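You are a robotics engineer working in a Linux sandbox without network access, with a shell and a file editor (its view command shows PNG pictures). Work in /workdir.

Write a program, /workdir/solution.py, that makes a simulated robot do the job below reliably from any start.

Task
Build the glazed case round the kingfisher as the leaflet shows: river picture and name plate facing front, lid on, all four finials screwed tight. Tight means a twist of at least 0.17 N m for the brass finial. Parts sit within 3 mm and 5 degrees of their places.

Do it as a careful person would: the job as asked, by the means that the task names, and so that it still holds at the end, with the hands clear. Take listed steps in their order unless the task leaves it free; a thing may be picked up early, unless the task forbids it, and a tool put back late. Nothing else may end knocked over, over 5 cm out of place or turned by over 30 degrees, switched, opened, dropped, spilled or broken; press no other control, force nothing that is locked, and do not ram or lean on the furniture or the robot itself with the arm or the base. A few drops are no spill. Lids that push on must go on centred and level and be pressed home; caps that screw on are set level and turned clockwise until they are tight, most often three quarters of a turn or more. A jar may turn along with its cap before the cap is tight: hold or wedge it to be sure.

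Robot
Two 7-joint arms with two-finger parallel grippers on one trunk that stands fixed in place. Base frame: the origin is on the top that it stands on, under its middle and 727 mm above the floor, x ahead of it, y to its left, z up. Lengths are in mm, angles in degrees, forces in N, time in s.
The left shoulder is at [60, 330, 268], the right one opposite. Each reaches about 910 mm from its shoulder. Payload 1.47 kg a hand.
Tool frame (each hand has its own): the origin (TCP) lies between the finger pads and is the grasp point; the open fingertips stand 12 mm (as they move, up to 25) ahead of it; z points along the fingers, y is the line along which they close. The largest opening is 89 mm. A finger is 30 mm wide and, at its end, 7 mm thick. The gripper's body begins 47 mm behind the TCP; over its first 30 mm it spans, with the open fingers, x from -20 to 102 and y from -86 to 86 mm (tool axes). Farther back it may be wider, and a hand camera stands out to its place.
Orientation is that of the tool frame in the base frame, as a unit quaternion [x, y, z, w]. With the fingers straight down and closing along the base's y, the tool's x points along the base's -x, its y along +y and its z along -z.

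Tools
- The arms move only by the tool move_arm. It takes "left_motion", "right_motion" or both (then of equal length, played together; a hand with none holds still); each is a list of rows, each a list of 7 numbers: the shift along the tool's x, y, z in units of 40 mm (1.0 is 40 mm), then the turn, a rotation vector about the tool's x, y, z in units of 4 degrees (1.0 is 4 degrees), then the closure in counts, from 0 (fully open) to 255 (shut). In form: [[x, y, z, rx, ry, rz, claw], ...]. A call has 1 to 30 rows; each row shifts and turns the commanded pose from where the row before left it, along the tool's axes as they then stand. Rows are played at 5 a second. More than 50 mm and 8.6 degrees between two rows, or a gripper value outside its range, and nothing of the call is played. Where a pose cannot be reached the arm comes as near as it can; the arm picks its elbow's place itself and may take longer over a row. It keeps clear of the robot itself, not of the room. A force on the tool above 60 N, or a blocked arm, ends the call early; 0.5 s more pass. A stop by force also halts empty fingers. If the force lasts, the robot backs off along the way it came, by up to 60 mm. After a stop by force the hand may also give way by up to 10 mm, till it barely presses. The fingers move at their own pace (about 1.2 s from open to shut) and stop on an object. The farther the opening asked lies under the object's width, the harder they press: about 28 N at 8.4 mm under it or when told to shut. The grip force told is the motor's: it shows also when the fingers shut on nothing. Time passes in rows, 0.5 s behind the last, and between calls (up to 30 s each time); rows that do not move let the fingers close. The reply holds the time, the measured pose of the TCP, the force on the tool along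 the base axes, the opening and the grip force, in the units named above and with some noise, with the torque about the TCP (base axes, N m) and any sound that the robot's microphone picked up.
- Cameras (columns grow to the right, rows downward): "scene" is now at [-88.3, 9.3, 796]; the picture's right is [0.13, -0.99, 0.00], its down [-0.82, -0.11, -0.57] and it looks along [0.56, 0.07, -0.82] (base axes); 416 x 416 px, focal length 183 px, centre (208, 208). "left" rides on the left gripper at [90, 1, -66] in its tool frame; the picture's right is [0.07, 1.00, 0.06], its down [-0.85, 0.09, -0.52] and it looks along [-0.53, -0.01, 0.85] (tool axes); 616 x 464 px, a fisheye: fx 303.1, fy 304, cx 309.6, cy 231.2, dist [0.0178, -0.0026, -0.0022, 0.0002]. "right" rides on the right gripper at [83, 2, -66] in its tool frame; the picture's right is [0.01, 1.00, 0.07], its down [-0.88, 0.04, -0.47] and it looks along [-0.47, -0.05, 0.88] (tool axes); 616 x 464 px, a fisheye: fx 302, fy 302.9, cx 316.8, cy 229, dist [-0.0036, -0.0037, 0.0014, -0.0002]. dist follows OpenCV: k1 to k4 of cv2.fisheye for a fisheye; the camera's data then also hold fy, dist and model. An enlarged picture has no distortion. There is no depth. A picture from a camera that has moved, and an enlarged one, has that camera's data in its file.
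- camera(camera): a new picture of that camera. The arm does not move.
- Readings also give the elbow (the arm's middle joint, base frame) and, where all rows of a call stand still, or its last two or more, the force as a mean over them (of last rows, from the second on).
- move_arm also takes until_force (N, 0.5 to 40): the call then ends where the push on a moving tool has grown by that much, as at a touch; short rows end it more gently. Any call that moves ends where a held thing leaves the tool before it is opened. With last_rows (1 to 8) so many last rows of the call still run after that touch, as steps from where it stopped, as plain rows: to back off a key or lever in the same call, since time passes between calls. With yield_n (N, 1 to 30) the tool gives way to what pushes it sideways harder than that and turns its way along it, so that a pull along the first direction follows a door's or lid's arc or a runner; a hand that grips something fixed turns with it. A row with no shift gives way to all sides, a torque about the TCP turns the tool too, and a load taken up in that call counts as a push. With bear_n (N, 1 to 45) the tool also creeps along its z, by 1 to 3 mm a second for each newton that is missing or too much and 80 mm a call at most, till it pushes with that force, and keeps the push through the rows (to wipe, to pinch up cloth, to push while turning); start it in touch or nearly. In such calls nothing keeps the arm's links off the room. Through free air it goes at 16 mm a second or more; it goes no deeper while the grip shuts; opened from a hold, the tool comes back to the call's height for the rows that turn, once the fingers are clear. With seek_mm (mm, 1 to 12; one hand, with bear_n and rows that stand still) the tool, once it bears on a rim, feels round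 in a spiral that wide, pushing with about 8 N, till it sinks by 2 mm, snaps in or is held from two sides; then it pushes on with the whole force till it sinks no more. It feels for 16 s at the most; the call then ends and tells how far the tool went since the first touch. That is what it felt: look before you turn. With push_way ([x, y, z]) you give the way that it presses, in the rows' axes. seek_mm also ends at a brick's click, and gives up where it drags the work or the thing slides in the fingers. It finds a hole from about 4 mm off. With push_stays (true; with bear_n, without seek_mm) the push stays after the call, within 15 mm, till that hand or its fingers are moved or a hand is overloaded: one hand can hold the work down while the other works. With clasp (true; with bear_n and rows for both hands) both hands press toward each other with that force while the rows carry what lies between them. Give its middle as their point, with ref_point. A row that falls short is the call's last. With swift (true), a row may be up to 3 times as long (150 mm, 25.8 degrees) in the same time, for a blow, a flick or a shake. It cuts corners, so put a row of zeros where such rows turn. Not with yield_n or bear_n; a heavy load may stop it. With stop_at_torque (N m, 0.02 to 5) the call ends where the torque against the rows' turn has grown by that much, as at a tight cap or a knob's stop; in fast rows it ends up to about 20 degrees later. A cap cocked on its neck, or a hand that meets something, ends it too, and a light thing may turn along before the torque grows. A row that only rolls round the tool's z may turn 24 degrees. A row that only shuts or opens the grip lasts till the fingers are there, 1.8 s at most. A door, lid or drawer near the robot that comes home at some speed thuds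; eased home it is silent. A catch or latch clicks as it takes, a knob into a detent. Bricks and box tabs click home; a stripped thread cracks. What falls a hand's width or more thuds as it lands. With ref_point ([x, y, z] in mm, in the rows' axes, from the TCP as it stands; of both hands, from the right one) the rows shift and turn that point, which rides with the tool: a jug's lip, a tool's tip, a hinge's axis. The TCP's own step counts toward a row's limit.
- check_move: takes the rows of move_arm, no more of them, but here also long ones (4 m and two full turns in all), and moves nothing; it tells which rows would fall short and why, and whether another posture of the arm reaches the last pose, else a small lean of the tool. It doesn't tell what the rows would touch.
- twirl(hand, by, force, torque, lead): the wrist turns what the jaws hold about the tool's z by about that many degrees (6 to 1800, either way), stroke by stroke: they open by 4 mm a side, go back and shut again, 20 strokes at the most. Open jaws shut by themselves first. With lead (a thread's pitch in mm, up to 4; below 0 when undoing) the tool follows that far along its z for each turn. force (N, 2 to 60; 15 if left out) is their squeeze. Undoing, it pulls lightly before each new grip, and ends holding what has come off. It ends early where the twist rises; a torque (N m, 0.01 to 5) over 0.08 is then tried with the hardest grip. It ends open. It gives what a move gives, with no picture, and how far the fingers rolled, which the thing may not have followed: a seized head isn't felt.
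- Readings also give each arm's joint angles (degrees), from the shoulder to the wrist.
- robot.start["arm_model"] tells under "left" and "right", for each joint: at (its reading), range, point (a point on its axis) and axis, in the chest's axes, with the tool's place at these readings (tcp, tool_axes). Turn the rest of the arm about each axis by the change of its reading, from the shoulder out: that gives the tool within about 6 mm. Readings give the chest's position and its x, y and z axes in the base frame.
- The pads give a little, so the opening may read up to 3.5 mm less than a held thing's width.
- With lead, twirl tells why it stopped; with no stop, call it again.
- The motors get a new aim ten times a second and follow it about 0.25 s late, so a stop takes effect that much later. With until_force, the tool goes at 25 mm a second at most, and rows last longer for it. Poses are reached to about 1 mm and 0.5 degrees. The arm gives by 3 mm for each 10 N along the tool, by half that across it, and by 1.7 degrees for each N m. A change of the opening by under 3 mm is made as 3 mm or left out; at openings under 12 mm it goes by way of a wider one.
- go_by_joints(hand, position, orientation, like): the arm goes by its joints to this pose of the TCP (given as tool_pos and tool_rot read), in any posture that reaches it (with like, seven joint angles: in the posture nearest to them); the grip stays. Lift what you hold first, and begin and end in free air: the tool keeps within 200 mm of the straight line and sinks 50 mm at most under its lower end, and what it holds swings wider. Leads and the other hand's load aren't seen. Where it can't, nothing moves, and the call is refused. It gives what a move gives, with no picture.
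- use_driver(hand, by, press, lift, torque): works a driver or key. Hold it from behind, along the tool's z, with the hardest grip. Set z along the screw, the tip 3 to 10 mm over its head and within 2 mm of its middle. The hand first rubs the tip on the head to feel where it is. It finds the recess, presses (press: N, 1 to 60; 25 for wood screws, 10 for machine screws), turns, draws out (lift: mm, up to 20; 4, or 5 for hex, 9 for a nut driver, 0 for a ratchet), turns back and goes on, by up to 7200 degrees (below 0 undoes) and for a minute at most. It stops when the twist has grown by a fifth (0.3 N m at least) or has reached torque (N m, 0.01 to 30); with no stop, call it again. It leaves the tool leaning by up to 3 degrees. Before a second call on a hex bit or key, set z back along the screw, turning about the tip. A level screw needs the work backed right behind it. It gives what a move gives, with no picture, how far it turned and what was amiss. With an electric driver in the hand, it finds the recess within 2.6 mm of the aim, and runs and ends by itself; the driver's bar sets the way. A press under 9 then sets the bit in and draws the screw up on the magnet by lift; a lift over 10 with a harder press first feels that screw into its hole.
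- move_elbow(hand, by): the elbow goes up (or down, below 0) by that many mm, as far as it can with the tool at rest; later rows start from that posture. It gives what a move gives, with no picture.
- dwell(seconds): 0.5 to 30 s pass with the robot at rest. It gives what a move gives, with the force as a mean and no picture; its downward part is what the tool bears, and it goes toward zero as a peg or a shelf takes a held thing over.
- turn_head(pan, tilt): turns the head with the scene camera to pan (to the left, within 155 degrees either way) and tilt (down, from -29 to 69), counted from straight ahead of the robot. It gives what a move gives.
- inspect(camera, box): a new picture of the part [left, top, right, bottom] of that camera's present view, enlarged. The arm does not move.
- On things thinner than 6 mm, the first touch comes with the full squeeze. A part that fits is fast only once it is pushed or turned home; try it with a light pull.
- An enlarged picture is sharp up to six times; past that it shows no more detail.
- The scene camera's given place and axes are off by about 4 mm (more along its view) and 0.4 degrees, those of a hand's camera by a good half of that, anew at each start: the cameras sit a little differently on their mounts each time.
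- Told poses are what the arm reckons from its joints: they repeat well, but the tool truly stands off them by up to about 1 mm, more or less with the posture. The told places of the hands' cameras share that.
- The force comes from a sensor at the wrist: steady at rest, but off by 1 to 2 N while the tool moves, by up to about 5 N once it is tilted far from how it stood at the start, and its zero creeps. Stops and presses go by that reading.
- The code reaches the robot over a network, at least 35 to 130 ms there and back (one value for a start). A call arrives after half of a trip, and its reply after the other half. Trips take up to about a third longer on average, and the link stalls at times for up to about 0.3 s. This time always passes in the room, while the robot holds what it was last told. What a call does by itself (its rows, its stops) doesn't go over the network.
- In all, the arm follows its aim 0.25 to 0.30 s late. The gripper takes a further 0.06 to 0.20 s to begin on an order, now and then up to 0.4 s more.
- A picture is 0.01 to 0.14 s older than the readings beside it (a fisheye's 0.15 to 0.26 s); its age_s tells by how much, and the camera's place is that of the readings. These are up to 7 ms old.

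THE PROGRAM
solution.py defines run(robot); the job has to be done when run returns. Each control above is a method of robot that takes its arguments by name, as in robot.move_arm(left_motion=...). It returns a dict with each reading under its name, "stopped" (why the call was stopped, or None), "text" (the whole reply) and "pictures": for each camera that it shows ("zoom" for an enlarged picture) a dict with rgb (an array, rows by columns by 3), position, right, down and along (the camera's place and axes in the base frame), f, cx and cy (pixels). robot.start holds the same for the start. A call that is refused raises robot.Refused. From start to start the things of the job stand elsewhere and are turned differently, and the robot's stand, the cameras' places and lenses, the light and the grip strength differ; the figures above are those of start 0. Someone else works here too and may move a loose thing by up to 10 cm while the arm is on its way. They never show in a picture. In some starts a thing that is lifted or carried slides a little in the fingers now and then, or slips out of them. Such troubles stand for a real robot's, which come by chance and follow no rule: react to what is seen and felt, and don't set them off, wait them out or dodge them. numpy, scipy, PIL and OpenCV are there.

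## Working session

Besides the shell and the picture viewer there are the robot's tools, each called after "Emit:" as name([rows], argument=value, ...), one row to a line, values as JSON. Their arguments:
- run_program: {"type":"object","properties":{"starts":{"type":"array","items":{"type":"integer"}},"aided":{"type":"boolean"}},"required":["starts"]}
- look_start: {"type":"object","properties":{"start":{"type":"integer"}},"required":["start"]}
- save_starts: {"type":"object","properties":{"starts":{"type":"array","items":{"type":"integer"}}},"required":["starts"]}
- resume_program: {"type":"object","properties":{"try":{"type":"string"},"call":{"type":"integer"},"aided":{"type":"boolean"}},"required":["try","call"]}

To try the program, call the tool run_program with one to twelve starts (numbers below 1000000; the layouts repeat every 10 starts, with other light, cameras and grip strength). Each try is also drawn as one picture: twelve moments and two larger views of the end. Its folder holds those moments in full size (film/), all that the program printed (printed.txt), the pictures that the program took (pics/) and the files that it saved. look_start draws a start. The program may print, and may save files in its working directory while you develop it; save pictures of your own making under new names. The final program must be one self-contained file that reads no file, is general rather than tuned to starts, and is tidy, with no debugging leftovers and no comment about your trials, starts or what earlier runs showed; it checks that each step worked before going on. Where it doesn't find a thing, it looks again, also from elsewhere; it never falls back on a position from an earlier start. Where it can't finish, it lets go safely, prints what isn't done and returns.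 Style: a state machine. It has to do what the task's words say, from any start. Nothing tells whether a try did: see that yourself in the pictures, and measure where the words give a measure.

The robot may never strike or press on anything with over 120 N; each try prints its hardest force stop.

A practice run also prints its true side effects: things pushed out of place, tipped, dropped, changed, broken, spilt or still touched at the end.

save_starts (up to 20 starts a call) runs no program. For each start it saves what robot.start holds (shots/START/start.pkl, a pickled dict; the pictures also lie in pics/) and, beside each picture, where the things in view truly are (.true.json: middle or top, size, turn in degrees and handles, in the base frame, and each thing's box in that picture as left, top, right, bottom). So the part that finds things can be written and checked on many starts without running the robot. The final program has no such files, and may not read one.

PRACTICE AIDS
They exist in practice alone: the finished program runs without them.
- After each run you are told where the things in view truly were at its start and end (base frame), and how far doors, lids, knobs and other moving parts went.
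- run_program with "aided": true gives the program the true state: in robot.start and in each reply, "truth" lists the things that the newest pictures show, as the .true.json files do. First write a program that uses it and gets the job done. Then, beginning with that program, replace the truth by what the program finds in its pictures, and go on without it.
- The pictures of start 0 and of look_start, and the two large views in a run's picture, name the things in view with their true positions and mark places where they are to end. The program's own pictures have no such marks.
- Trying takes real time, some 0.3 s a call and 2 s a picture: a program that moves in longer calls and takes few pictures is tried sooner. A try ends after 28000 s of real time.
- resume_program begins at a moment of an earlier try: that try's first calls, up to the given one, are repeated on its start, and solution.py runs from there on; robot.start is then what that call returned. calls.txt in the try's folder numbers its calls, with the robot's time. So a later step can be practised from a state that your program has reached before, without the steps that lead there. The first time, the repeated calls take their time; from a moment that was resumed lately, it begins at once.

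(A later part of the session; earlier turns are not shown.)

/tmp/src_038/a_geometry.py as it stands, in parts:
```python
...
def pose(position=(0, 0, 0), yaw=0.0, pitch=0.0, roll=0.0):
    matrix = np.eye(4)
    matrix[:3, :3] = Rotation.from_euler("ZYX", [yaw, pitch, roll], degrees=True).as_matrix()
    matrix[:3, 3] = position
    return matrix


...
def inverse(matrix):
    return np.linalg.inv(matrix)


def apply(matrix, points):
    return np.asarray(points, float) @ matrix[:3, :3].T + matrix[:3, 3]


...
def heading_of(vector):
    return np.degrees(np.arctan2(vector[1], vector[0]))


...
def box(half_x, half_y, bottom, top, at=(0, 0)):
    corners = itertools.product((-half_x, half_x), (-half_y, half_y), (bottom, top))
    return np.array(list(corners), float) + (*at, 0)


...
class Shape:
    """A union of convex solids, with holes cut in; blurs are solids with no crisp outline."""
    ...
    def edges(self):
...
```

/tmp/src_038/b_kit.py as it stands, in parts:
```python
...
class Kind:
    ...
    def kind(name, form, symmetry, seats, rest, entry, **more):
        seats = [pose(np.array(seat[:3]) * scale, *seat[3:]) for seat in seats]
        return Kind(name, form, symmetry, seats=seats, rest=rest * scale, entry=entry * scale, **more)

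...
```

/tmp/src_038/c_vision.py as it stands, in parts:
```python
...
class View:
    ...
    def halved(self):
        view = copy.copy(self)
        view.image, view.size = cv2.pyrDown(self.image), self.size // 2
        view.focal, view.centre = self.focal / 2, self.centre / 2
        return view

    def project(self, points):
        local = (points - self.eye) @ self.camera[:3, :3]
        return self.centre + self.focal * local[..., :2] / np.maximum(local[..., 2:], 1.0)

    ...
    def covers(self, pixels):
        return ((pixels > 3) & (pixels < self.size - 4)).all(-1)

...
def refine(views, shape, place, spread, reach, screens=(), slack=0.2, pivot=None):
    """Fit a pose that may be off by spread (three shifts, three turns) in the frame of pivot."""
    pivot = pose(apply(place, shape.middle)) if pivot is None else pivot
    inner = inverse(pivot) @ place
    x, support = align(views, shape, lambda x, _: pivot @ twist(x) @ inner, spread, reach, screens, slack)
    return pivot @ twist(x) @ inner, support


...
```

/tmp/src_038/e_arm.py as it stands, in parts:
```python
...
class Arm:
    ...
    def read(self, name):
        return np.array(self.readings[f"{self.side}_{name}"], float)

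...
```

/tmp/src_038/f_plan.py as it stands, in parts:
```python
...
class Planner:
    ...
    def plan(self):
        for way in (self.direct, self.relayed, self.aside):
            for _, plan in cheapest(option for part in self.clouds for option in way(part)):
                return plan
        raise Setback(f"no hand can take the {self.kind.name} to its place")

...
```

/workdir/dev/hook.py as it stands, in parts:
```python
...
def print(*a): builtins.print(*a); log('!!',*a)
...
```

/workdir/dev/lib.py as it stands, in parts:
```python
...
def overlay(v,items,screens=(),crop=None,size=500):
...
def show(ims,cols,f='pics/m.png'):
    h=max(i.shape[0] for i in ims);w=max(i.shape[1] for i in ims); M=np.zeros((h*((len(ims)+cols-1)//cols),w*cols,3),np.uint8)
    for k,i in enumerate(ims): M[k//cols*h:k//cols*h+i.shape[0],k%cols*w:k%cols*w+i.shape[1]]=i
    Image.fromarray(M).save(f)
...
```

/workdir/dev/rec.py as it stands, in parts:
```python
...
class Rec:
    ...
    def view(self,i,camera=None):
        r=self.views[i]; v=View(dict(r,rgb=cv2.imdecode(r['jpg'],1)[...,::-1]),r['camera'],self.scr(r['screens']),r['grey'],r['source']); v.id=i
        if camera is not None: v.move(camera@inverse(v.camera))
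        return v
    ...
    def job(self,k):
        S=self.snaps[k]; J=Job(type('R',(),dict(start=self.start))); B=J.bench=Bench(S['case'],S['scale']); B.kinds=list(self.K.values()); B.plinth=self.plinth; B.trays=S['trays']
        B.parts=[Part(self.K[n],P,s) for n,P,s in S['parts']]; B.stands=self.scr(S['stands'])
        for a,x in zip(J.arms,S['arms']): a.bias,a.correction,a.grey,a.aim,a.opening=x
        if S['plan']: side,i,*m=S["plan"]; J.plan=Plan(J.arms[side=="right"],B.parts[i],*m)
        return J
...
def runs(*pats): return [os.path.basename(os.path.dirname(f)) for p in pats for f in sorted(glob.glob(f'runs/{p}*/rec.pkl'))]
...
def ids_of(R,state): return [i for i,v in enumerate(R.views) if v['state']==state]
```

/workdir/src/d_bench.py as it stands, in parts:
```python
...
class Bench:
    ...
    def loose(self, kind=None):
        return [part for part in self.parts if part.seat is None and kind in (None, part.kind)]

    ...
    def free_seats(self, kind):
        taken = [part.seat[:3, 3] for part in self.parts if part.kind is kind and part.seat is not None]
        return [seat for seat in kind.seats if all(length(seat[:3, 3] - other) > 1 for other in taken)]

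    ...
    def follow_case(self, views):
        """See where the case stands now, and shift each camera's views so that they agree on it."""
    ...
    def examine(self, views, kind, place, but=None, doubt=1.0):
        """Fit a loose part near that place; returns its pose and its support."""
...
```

```bash
cd /workdir; F='s/\(.(lid|bac|wid|nar|fin).[^)]*\),? ?//g'; grep -n -A75 "plan left kingfisher" runs/038_start125/log.txt | sed -E "$F" | sed -E 's/\(.pil.[^)]*\),? ?//g' | grep -v "WAKE\|RECOVER\|CHOOSE" | cut -c1-210 | head -40; echo ======; grep -n -B48 -A75 "does not sit" runs/038_start123/log.txt | sed -E "$F" | grep -v "plinth v" | cut -c1-220
```

```text
149:  plan left kingfisher lean 12 room 20.0 15.3 [11.1  0.  35.2] 
150-APPROACH kingfisher #275 t 294 real 443
151-    #277 l move P [ 45.6  19.3 289.5] F [-0.2  0.3 -0.4] w 42.1  
152-  fit45 kingfisher v[55] q 0.87 [ 0.2 -0.4 -0. ] [-0.  -0.   0.1]
153-    #281 l move P [184.8 -67.1 158.7] F [-0.1  0.2 -0.5] w 42.1  
154-  fit46 kingfisher v[56] q 0.85 [-0.2 -0.3 -0. ] [ 0.  -0.   0.1]
155-    #284 l move P [184.8 -66.7 158.6] F [-0.1  0.2 -0.6] w 42.1  
156-PICK kingfisher #284 t 306 real 454
157-    #285 l move P [185.3 -66.1  84.3] F [ 0.   0.1 -0.6] w 42.1 6 
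158-    #286 l move P [185.2 -66.   84.3] F [-0.4  0.2 -0.2] w 30.4  
159-LIFT kingfisher #286 t 311 real 460
160-    #287 l move P [185.  -66.1 109.4] F [ 0.   0.2 -0.7] w 29.9  
161-    #288 l move P [184.2 -66.5 119.9] F [-0.2  0.4 -1.1] w 29.9  
162-    #289 l move P [185.2 143.8 119.9] F [-0.1 -0.1 -0.7] w 29.9  
163-    #290 l move P [185.2 143.5 137.2] F [-0.3  0.4 -0.3] w 29.6  
164-    #291 l move P [156.  138.5 137. ] F [-0.1  0.5 -0.3] w 0.0  stopped in row 2 (left hand): the held thing left the tool; the commanded pose is now the measured one
165-!! lift: the part slipped out of the fingers
167-    #292 l move P [155.9 138.1 156.8] F [-0.4  0.4 -0.6] w 0.0  
169-    #293 l move P [155.9 138.1 315. ] F [-0.7  0.3 -0.6] w 0.0  
170-SURVEY  #294 t 322 real 477
171-   []
173-!! choose: no kingfisher is to be seen
176-SURVEY  #441 t 396 real 686
177-   [('kin', 178, 231, 3, 87)]
178-SEARCH  #588 t 500 real 904
179-   [('kin', 178, 231, 3, 87)]
181-!! choose: no hand can take the kingfisher to its place
184-SURVEY  #588 t 500 real 905
185-   [('kin', 179, 231, 3, 88)]
187-!! choose: no hand can take the kingfisher to its place
190-SURVEY  #735 t 601 real 1073
191-   [('kin', 178, 231, 3, 88)]
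193-!! choose: no hand can take the kingfisher to its place
196-SURVEY  #882 t 675 real 1234
197-   [('kin', 178, 231, 3, 88)]
199-!! choose: no hand can take the kingfisher to its place
200-GIVE_UP  #1029 t 752 real 1382
202-!! Not done: kingfisher x 1, pillar x 4, backdrop x 1, wide pane x 1, narrow pane x 2, lid x 1, finial x 4
203-!! sim 752 real 1382 press None
======
375-PICK pillar #472 t 524 real 799
376-    #473 r move P [-263.7  -63.6  119.5] F [ 0.   0.2 -0.2] w 33.1 6 
377-    #474 r move P [-263.8  -63.5  119.5] F [0.  0.1 0.1] w 21.3  
378-LIFT pillar #474 t 528 real 803
379-    #475 r move P [-263.8  -63.4  144.5] F [ 0.1  0.3 -0.7] w 21.3  
380-    #476 r move P [-263.7  -63.3  157.6] F [-0.4  0.3 -0.2] w 21.3  
381-    #477 r move P [-193.3   41.8  157.1] F [ 0.   0.  -0.5] w 21.3  
382-    #478 r move P [-193.3   41.9  176.4] F [-0.2  0.3 -0.5] w 21.3  
383-    #479 r move P [-123.6   41.3  177. ] F [-0.3  0.3 -0.4] w 21.3  
384-CARRY pillar #479 t 536 real 817
385-    #480 r move P [-123.2   41.3  325.6] F [ 0.1 -0.3 -0.7] w 21.3  
386-ALIGN pillar #482 t 543 real 827
393-  fit125 pillar v[101, 102, 103] q 0.70 [-1.6 -0.1  0.3] [ 0.  -0.1 -0.1]
394-    #488 r move P [-79.8  50.1 319.1] F [ 0.   0.2 -0.7] w 21.3  
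401-  fit132 pillar v[104, 105, 106] q 0.69 [-0.   0.3 -0.3] [ 0.1  0.  -0.2]
402-    #493 r move P [-79.9  49.9 300.7] F [ 0.3  0.2 -0.4] w 21.3 6 
403-INSERT pillar #493 t 552 real 845
404-    #494 r move P [-79.6  49.8 301.1] F [ 0.   0.2 -0.4] w 21.3  
405-    #495 r move P [-79.4  49.8 283.5] F [ 0.2  0.2 -0.6] w 21.3 4 
406-PRESS pillar #495 t 555 real 851
407-    #496 r move P [-78.6  49.6 151.4] F [-0.6 -0.2  2.6] w 21.3 6 
408-  height -0.7
409-RELEASE pillar #496 t 560 real 860
410-    #497 r move P [-78.7  49.4 149.2] F [ 0.1  0.3 -0.3] w 33.1  
411-    #498 r move P [-79.3  49.5 169.9] F [ 0.4  0.4 -0.2] w 33.1  
412-    #499 r move P [-79.8  49.7 290.5] F [ 0.3  0.  -0.4] w 33.1  
413-VERIFY pillar #499 t 564 real 864
421-  fit140 pillar v[107, 108, 109] q 0.65 [ 0.4  0.3 -0.8] [-0.1 -0.1 -0.3]
422-  fit141 pillar v[107, 108, 109] q 0.71 [-1.7  4.   1. ] [ 0.  -0.   0.4]
423:!! verify: the pillar does not sit in its place
424-RECOVER pillar #503 t 565 real 868
425-WAKE  #503 t 565 real 868
426-    #505 r move P [-81.5  52.4 320.6] F [ 0.1 -0.1 -0.6] w 33.1  
427-SURVEY  #506 t 572 real 874
428-   []
429-CHOOSE  #653 t 645 real 1025
430-  plan right backdrop lean 0 room 17.6 18.1 [-0.  49.7 35.7] 
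431-APPROACH backdrop #653 t 645 real 1025
432-    #654 r move P [-343.6 -322.2  378.2] F [ 0.3  0.3 -0.1] w 15.2  
433-  fit142 backdrop v[122] q 0.99 [ 0.3 -0.1 -0. ] [-0.  -0.  -0.1]
434-    #658 r move P [-200.3   94.5  166.7] F [0.2 0.3 0. ] w 15.2  
435-  fit143 backdrop v[123] q 0.92 [-2.1  0.1 -0. ] [-0.5  0.  -0.2]
436-    #661 r move P [-202.1   94.6  167.1] F [ 0.1  0.  -0.1] w 15.2  
437-PICK backdrop #661 t 667 real 1042
438-    #662 r move P [-202.6   92.2  123. ] F [ 0.4  0.  -0.3] w 15.2 6 
439-    #663 r move P [-202.7   92.2  122.7] F [ 0.4  0.1 -0.3] w 2.7  
440-LIFT backdrop #663 t 670 real 1046
441-    #664 r move P [-202.8   93.8  147.5] F [ 0.2  0.4 -0.7] w 2.7  
442-CARRY backdrop #664 t 672 real 1049
443-    #665 r move P [-203.1   93.6  323.5] F [-0.1  0.3 -0.6] w 2.7  
444-ALIGN backdrop #667 t 678 real 1059
448-  fit147 backdrop v[124, 125, 126] q 0.55 [ 2.3 -0.2 -0.2] [0.6 0.8 0.4]
449-    #673 r move P [ -1.5  49.9 301.9] F [ 0.2  0.1 -0.5] w 2.7  
453-  fit151 backdrop v[127, 128, 129] q 0.58 [ 0.1 -0.2 -1.7] [ 0.3 -0.1  0. ]
454-    #678 r move P [ -2.7  49.8 281.8] F [ 0.2  0.3 -0.8] w 2.7 6 
455-INSERT backdrop #678 t 686 real 1075
456-    #679 r move P [ -2.7  49.6 282. ] F [ 0.2  0.2 -0.7] w 2.7  
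457-    #680 r move P [ -2.4  49.9 263.6] F [ 0.3  0.1 -0.6] w 2.7 4 
458-PRESS backdrop #680 t 689 real 1081
459-    #681 r move P [ -1.4  49.7 154.6] F [0.5 0.6 0.3] w 2.7 6 stopped in row 4 (right hand): touch
465-  fit157 backdrop v[130, 131, 132] q 0.49 [-2.2  0.7  1.1] [ 0.1 -1.1  0.3]
466-    #686 r move P [ -0.6  50.2 154.5] F [-1.1 -1.2  6.2] w 2.7 14 
467-  height 0.8
468-RELEASE backdrop #686 t 700 real 1122
469-    #687 r move P [ -0.7  50.1 154.4] F [ 0.2  0.2 -0.2] w 14.8  
470-    #688 r move P [ -1.8  49.9 171.3] F [0.2 0.2 0. ] w 14.8  
471-    #689 r move P [ -2.4  50.3 289.2] F [ 0.5  0.1 -0.3] w 14.8  
472-VERIFY backdrop #689 t 703 real 1128
478-  fit163 backdrop v[133, 134, 135] q 0.72 [-0.   0.8  1.6] [-0.4 -0.1  0.1]
479-  fit164 backdrop v[133, 134, 135] q 0.73 [-0.   0.7  1.6] [-0.4 -0.1  0.1]
480-CHOOSE  #693 t 704 real 1132
481-  plan right wide pane lean 0 room 20.0 16.9 [  0.  -49.7  35.7] 
482-APPROACH wide pane #693 t 704 real 1132
483-  fit165 wide pane v[136] q 0.92 [-1.   0.5  0. ] [-0.3  0.   0.1]
484-    #698 r move P [-240.2  167.5  167.4] F [0.6 0.4 0.4] w 14.8  
485-  fit166 wide pane v[137] q 0.98 [1.5 0.  0. ] [-2.1 -0.  -0.1]
486-    #701 r move P [-238.3  169.2  167.2] F [ 0.2  0.2 -0.1] w 14.8  
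487-PICK wide pane #701 t 715 real 1140
488-    #702 r move P [-238.3  165.2  123.9] F [ 0.4  0.3 -0.1] w 14.8 6 
489-    #703 r move P [-238.3  165.9  123.8] F [-1.4  1.9 -0.1] w 3.0  
490-LIFT wide pane #703 t 718 real 1145
491-    #704 r move P [-238.8  167.7  148.1] F [ 0.2  0.3 -1. ] w 2.7  
492-CARRY wide pane #704 t 720 real 1150
493-    #705 r move P [-239.1  167.9  324.2] F [ 0.1  0.5 -1.1] w 2.7  
494-ALIGN wide pane #707 t 727 real 1162
498-  fit170 wide pane v[138, 139, 140] q 0.73 [-0.5 -0.2  1.2] [ 0.  -0.   0.2]
```

```bash
cd /workdir && grep -n "^!!\|plan \|^   \[\|^SURVEY\|^SEARCH" runs/038_start123/log.txt | sed -E "s/\('fin'[^)]*\),? ?//g" | cut -c1-220 | tail -32; python - <<'E'
exec(open('/workdir/dev/rec.py').read())
R=Rec('038_start125'); I=ids_of(R,'survey')
J=R.job(len(R.snaps)-1); B=J.bench; kind=B.kinds[3]; part=B.loose(kind)[0]
print(inverse(B.case)@part.place)
ims=[overlay(R.view(i),[(kind.shape,part.place)],size=480) for i in I[8:12]]
ims+=[overlay(R.view(i),[(kind.shape,part.place)],size=480) for i in I[20:22]]
show(ims,3)
E
```

```text
5:   [('lid', 259, 126, 9, 0), ('bac', -201, 86, 4, 2), ('wid', -240, 157, 5, 3), ('nar', -349, 85, 5, 3), ('nar', -349, 9, 5, 3), ('pil', -263, -63, 0, 0), ('pil', -223, 5, 0, 0), ('pil', -192, -63, 0, 0), ('pil', -178,
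7:  plan right name plate lean 36 room 16.1 6.4 [ -0.  -73.7  27.9] 
64:  plan left pebble lean 12 room 13.3 17.9 [-40.1 -11.5  36.3] 
111:  plan left reed tuft lean 24 room 19.7 12.6 [51.6 21.  36.3] 
162:  plan left kingfisher lean 12 room 20.0 16.2 [11.5 -0.  36.3] 
207:  plan right pillar lean 0 room 12.6 13.6 [81.2 49.7 31.9] 
267:  plan right pillar lean 0 room 20.0 13.6 [ 81.2 -49.7  31.9] 
316:  plan right pillar lean 0 room 18.7 13.6 [-81.2 -49.7  31.9] 
369:  plan right pillar lean 0 room 20.0 13.9 [-81.2  49.7  31.9] 
423:!! verify: the pillar does not sit in its place
427:SURVEY  #506 t 572 real 874
428:   [('lid', 259, 125, 9, 0), ('bac', -201, 87, 4, 3), ('wid', -239, 158, 5, 3), ('nar', -350, 87, 4, 4), ('nar', -349, 10, 5, 4), ]
430:  plan right backdrop lean 0 room 17.6 18.1 [-0.  49.7 35.7] 
481:  plan right wide pane lean 0 room 20.0 16.9 [  0.  -49.7  35.7] 
522:  plan left narrow pane lean 0 room 20.0 20.0 [81.2  0.  35.7] 
525:!! approach: go_by_joints was refused: it found no way there; nothing moved
529:SURVEY  #737 t 760 real 1214
530:   [('lid', 259, 126, 9, 0), ('nar', -349, 8, 5, 4), ('nar', -349, 84, 5, 4)]
532:!! choose: no reed tuft is to be seen
535:SURVEY  #884 t 835 real 1371
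536:   [('lid', 259, 125, 9, 0), ('nar', -349, 9, 5, 5), ('nar', -349, 86, 5, 4)]
537:SEARCH  #1031 t 922 real 1520
538:   [('lid', 259, 125, 9, 0), ('nar', -349, 9, 5, 5), ('nar', -349, 86, 5, 4)]
540:  plan right narrow pane lean 12 room 20.0 18.0 [81.2  0.  35.7] 
599:  plan right narrow pane lean 12 room 20.0 18.5 [-81.2   0.   35.7] 
650:  plan left lid lean 0 room 20.0 20.0 [  0.    0.  160.9] 
694:  plan left finial lean 0 room 20.0 15.1 [ 81.2  49.7 167.8] 
751:  plan left finial lean 12 room 19.4 15.1 [ 81.2 -49.7 167.8] 
807:  plan left finial lean 0 room 15.1 15.1 [-81.2 -49.7 167.8] 
856:  plan left finial lean 0 room 20.0 15.2 [-81.2  49.7 167.8] 
910:!! The case is built and all four finials are tight.
911:!! sim 1951 real 3756 press None
[[  0.27  -0.04  -0.96 178.08]
 [ -0.92   0.27  -0.27 230.99]
 [  0.27   0.96   0.04   3.15]
 [  0.     0.     0.     1.  ]]
```

View /workdir/pics/m.png

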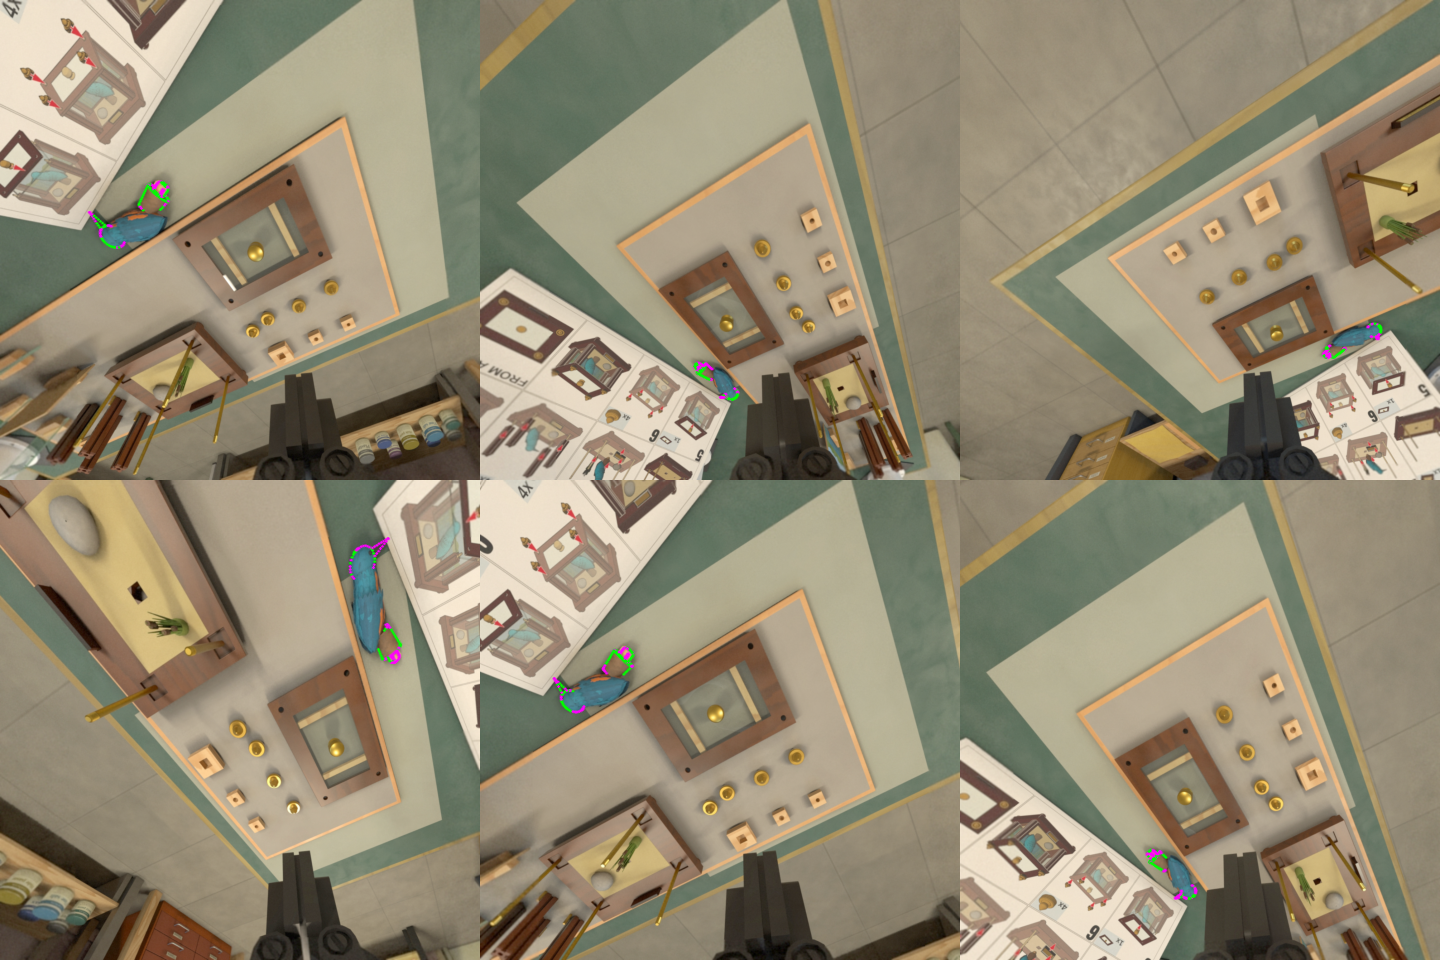

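```bash
cd /workdir && cat > dev/seated_test.py <<'E'
exec(open('dev/rec.py').read())
P=collections.defaultdict(list); A=collections.defaultdict(list)
for n in runs(*sys.argv[1:]):
    R=Rec(n); I=ids_of(R,'survey')[8:]
    for g in range(len(I)//12):
        V=I[12*g+8:12*g+12]; call=R.views[V[0]]['call']
        k=max(k for k,S in enumerate(R.snaps) if S['call']<=call); J=R.job(k); B=J.bench
        if J.plan and J.plan.part.seat is None: B.parts.remove(J.plan.part)
        views=[R.view(i) for i in V]
        try: B.follow_case(views)
        except Setback: continue
        for p in B.parts:
            if p.seat is not None: P[p.kind.name].append(B.examine(views,p.kind,p.place,p,.3)[1])
        for kd in B.kinds:
            for s in B.free_seats(kd)[:1]: A[kd.name].append(B.examine(views,kd,B.case@s,None,.3)[1])
for kd in B.kinds: print(kd.name,'present',len(P[kd.name]),np.sort(P[kd.name])[:6].round(2),'absent',len(A[kd.name]),np.nanquantile(A[kd.name] or [0],[0,.5,.9,1]).round(2))
E
(timeout 550 python dev/seated_test.py 038 > /tmp/a.txt & timeout 550 python dev/seated_test.py 029 > /tmp/b.txt; wait); cat /tmp/a.txt /tmp/b.txt; ls runs/038_start125/pics | head -5
```

```text
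name plate present 16 [0.63 0.73 0.81 0.81 0.83 0.83] absent 0 [0. 0. 0. 0.]
pebble present 16 [0.74 0.78 0.83 0.84 0.84 0.86] absent 0 [0. 0. 0. 0.]
reed tuft present 15 [0.44 0.7  0.76 0.81 0.81 0.82] absent 1 [0.65 0.65 0.65 0.65]
kingfisher present 11 [0.72 0.77 0.78  nan  nan  nan] absent 5 [0.14 0.15 0.15 0.15]
pillar present 43 [0.73 0.73 0.74 0.74 0.82 0.82] absent 6 [0.17 0.19 0.53 0.85]
backdrop present 10 [0.7  0.73  nan  nan  nan  nan] absent 6 [0.2  0.25 0.32 0.33]
wide pane present 10 [0.75 0.92  nan  nan  nan  nan] absent 6 [0.21 0.33 0.36 0.37]
narrow pane present 16 [nan nan nan nan nan nan] absent 8 [0.15 0.25 0.35 0.42]
lid present 8 [0.9  0.9  0.9  0.9  0.91 0.92] absent 8 [0.12 0.15 0.2  0.21]
finial present 17 [0.77 0.78 0.78 0.79 0.82 0.83] absent 16 [0.11 0.17 0.21 0.23]
name plate present 25 [0.76 0.78 0.78 0.8  0.81 0.81] absent 1 [0.22 0.22 0.22 0.22]
pebble present 20 [0.64 0.79 0.79 0.83 0.88 0.88] absent 6 [0.09 0.1  0.14 0.17]
reed tuft present 20 [0.58 0.7  0.71 0.79 0.79 0.79] absent 6 [0.07 0.1  0.11 0.11]
kingfisher present 15 [0.73 0.76 0.77 0.8   nan  nan] absent 11 [0.09 0.15 0.18 0.2 ]
pillar present 55 [0.76 0.76 0.76 0.76 0.77 0.78] absent 13 [0.15 0.19 0.2  0.22]
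backdrop present 13 [0.64 0.84  nan  nan  nan  nan] absent 13 [0.21 0.27 0.3  0.36]
wide pane present 13 [0.9  0.94  nan  nan  nan  nan] absent 13 [0.17 0.29 0.36 0.37]
narrow pane present 26 [0.91 0.92 0.93 0.95  nan  nan] absent 13 [0.26 0.32 0.36 0.4 ]
lid present 11 [0.87 0.89 0.91 0.92 0.92 0.92] absent 15 [0.12 0.15 0.21 0.22]
finial present 16 [0.78 0.8  0.82 0.82 0.82 0.83] absent 26 [0.13 0.17 0.23 0.8 ]
000_left.json
000_left.png
000_right.json
000_right.png
000_scene.json
```

```bash
cd /workdir && cat > dev/easel_test.py <<'E'
exec(open('dev/rec.py').read())
E=Shape([np.r_[box(226,110,-7,-4,(0,110)),box(226,1,255,259,(0,156))]])
ims=[]
for n in sys.argv[1:]:
    R=Rec(n); C=R.snaps[0]['case']; V=[R.view(i).halved() for i in ids_of(R,'survey')[:4]]; t0=time.time()
    fits=[refine(V,E,C@pose((x,y,0),yaw),(40,20,.1,.1,.1,5),30,slack=2.5,pivot=C@pose((x,y,0))) for x in(150,230) for y in(240,270,300) for yaw in(-6,2,10)]
    fits=sorted(fits,key=lambda f:-np.nan_to_num(f[1]))
    print(n[-3:],[(round(float(q),2),*(inverse(C)@P)[:2,3].round().astype(int).tolist(),round(heading_of((inverse(C)@P)[:,0]))) for P,q in fits[:6]],'%.1fs'%(time.time()-t0),flush=True)
    ims.append(overlay(max(V,key=lambda v:v.covers(v.project(apply(fits[0][0],E.edges[:,0]))).sum()),[(E,fits[0][0])],size=420))
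show(ims,3)
E
timeout 570 python dev/easel_test.py 038_start130 029_start121 038_start122 038_start123 038_start125 038_start126 038_start127 038_start128 038_start129
```

```text
130 [(0.94, 154, 258, 8), (0.93, 154, 258, 8), (0.93, 154, 258, 8), (0.9, 150, 259, 5), (0.88, 215, 266, 4), (0.87, 203, 265, 8)] 1.2s
121 [(0.91, 170, 249, 1), (0.9, 171, 254, 2), (0.89, 169, 252, 0), (0.87, 169, 248, 1), (0.86, 216, 256, 2), (0.85, 221, 254, 3)] 1.2s
122 [(0.83, 241, 264, 0), (0.83, 241, 264, 0), (0.77, 131, 291, -8), (0.77, 143, 289, -8), (0.74, 222, 283, -6), (0.74, 220, 284, -6)] 1.1s
123 [(0.94, 244, 304, 12), (0.88, 252, 264, 1), (0.88, 244, 264, 1), (0.87, 244, 264, 2), (0.85, 254, 305, 11), (0.85, 251, 264, 2)] 1.1s
125 [(0.83, 233, 290, 14), (0.82, 243, 298, 13), (0.79, 137, 266, 14), (0.77, 251, 264, 0), (0.7, 229, 263, 0), (0.68, 134, 279, 11)] 1.3s
126 [(0.96, 218, 266, -6), (0.96, 218, 266, -6), (0.93, 209, 266, -6), (0.88, 211, 277, -6), (0.84, 221, 262, -3), (0.79, 129, 275, -6)] 1.1s
127 [(0.92, 215, 289, 1), (0.88, 244, 297, 2), (0.85, 215, 297, 0), (0.84, 245, 298, 3), (0.82, 107, 287, 3), (0.76, 159, 289, 1)] 1.2s
128 [(0.91, 187, 246, -5), (0.89, 197, 244, -5), (0.88, 196, 250, -2), (0.88, 201, 254, -5), (0.85, 238, 242, -5), (0.79, 167, 253, -6)] 1.1s
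129 [(0.87, 244, 243, 2), (0.87, 241, 245, 1), (0.87, 240, 246, 1), (0.82, 220, 241, 2), (0.81, 106, 235, 2), (0.8, 144, 239, 2)] 1.3s
```

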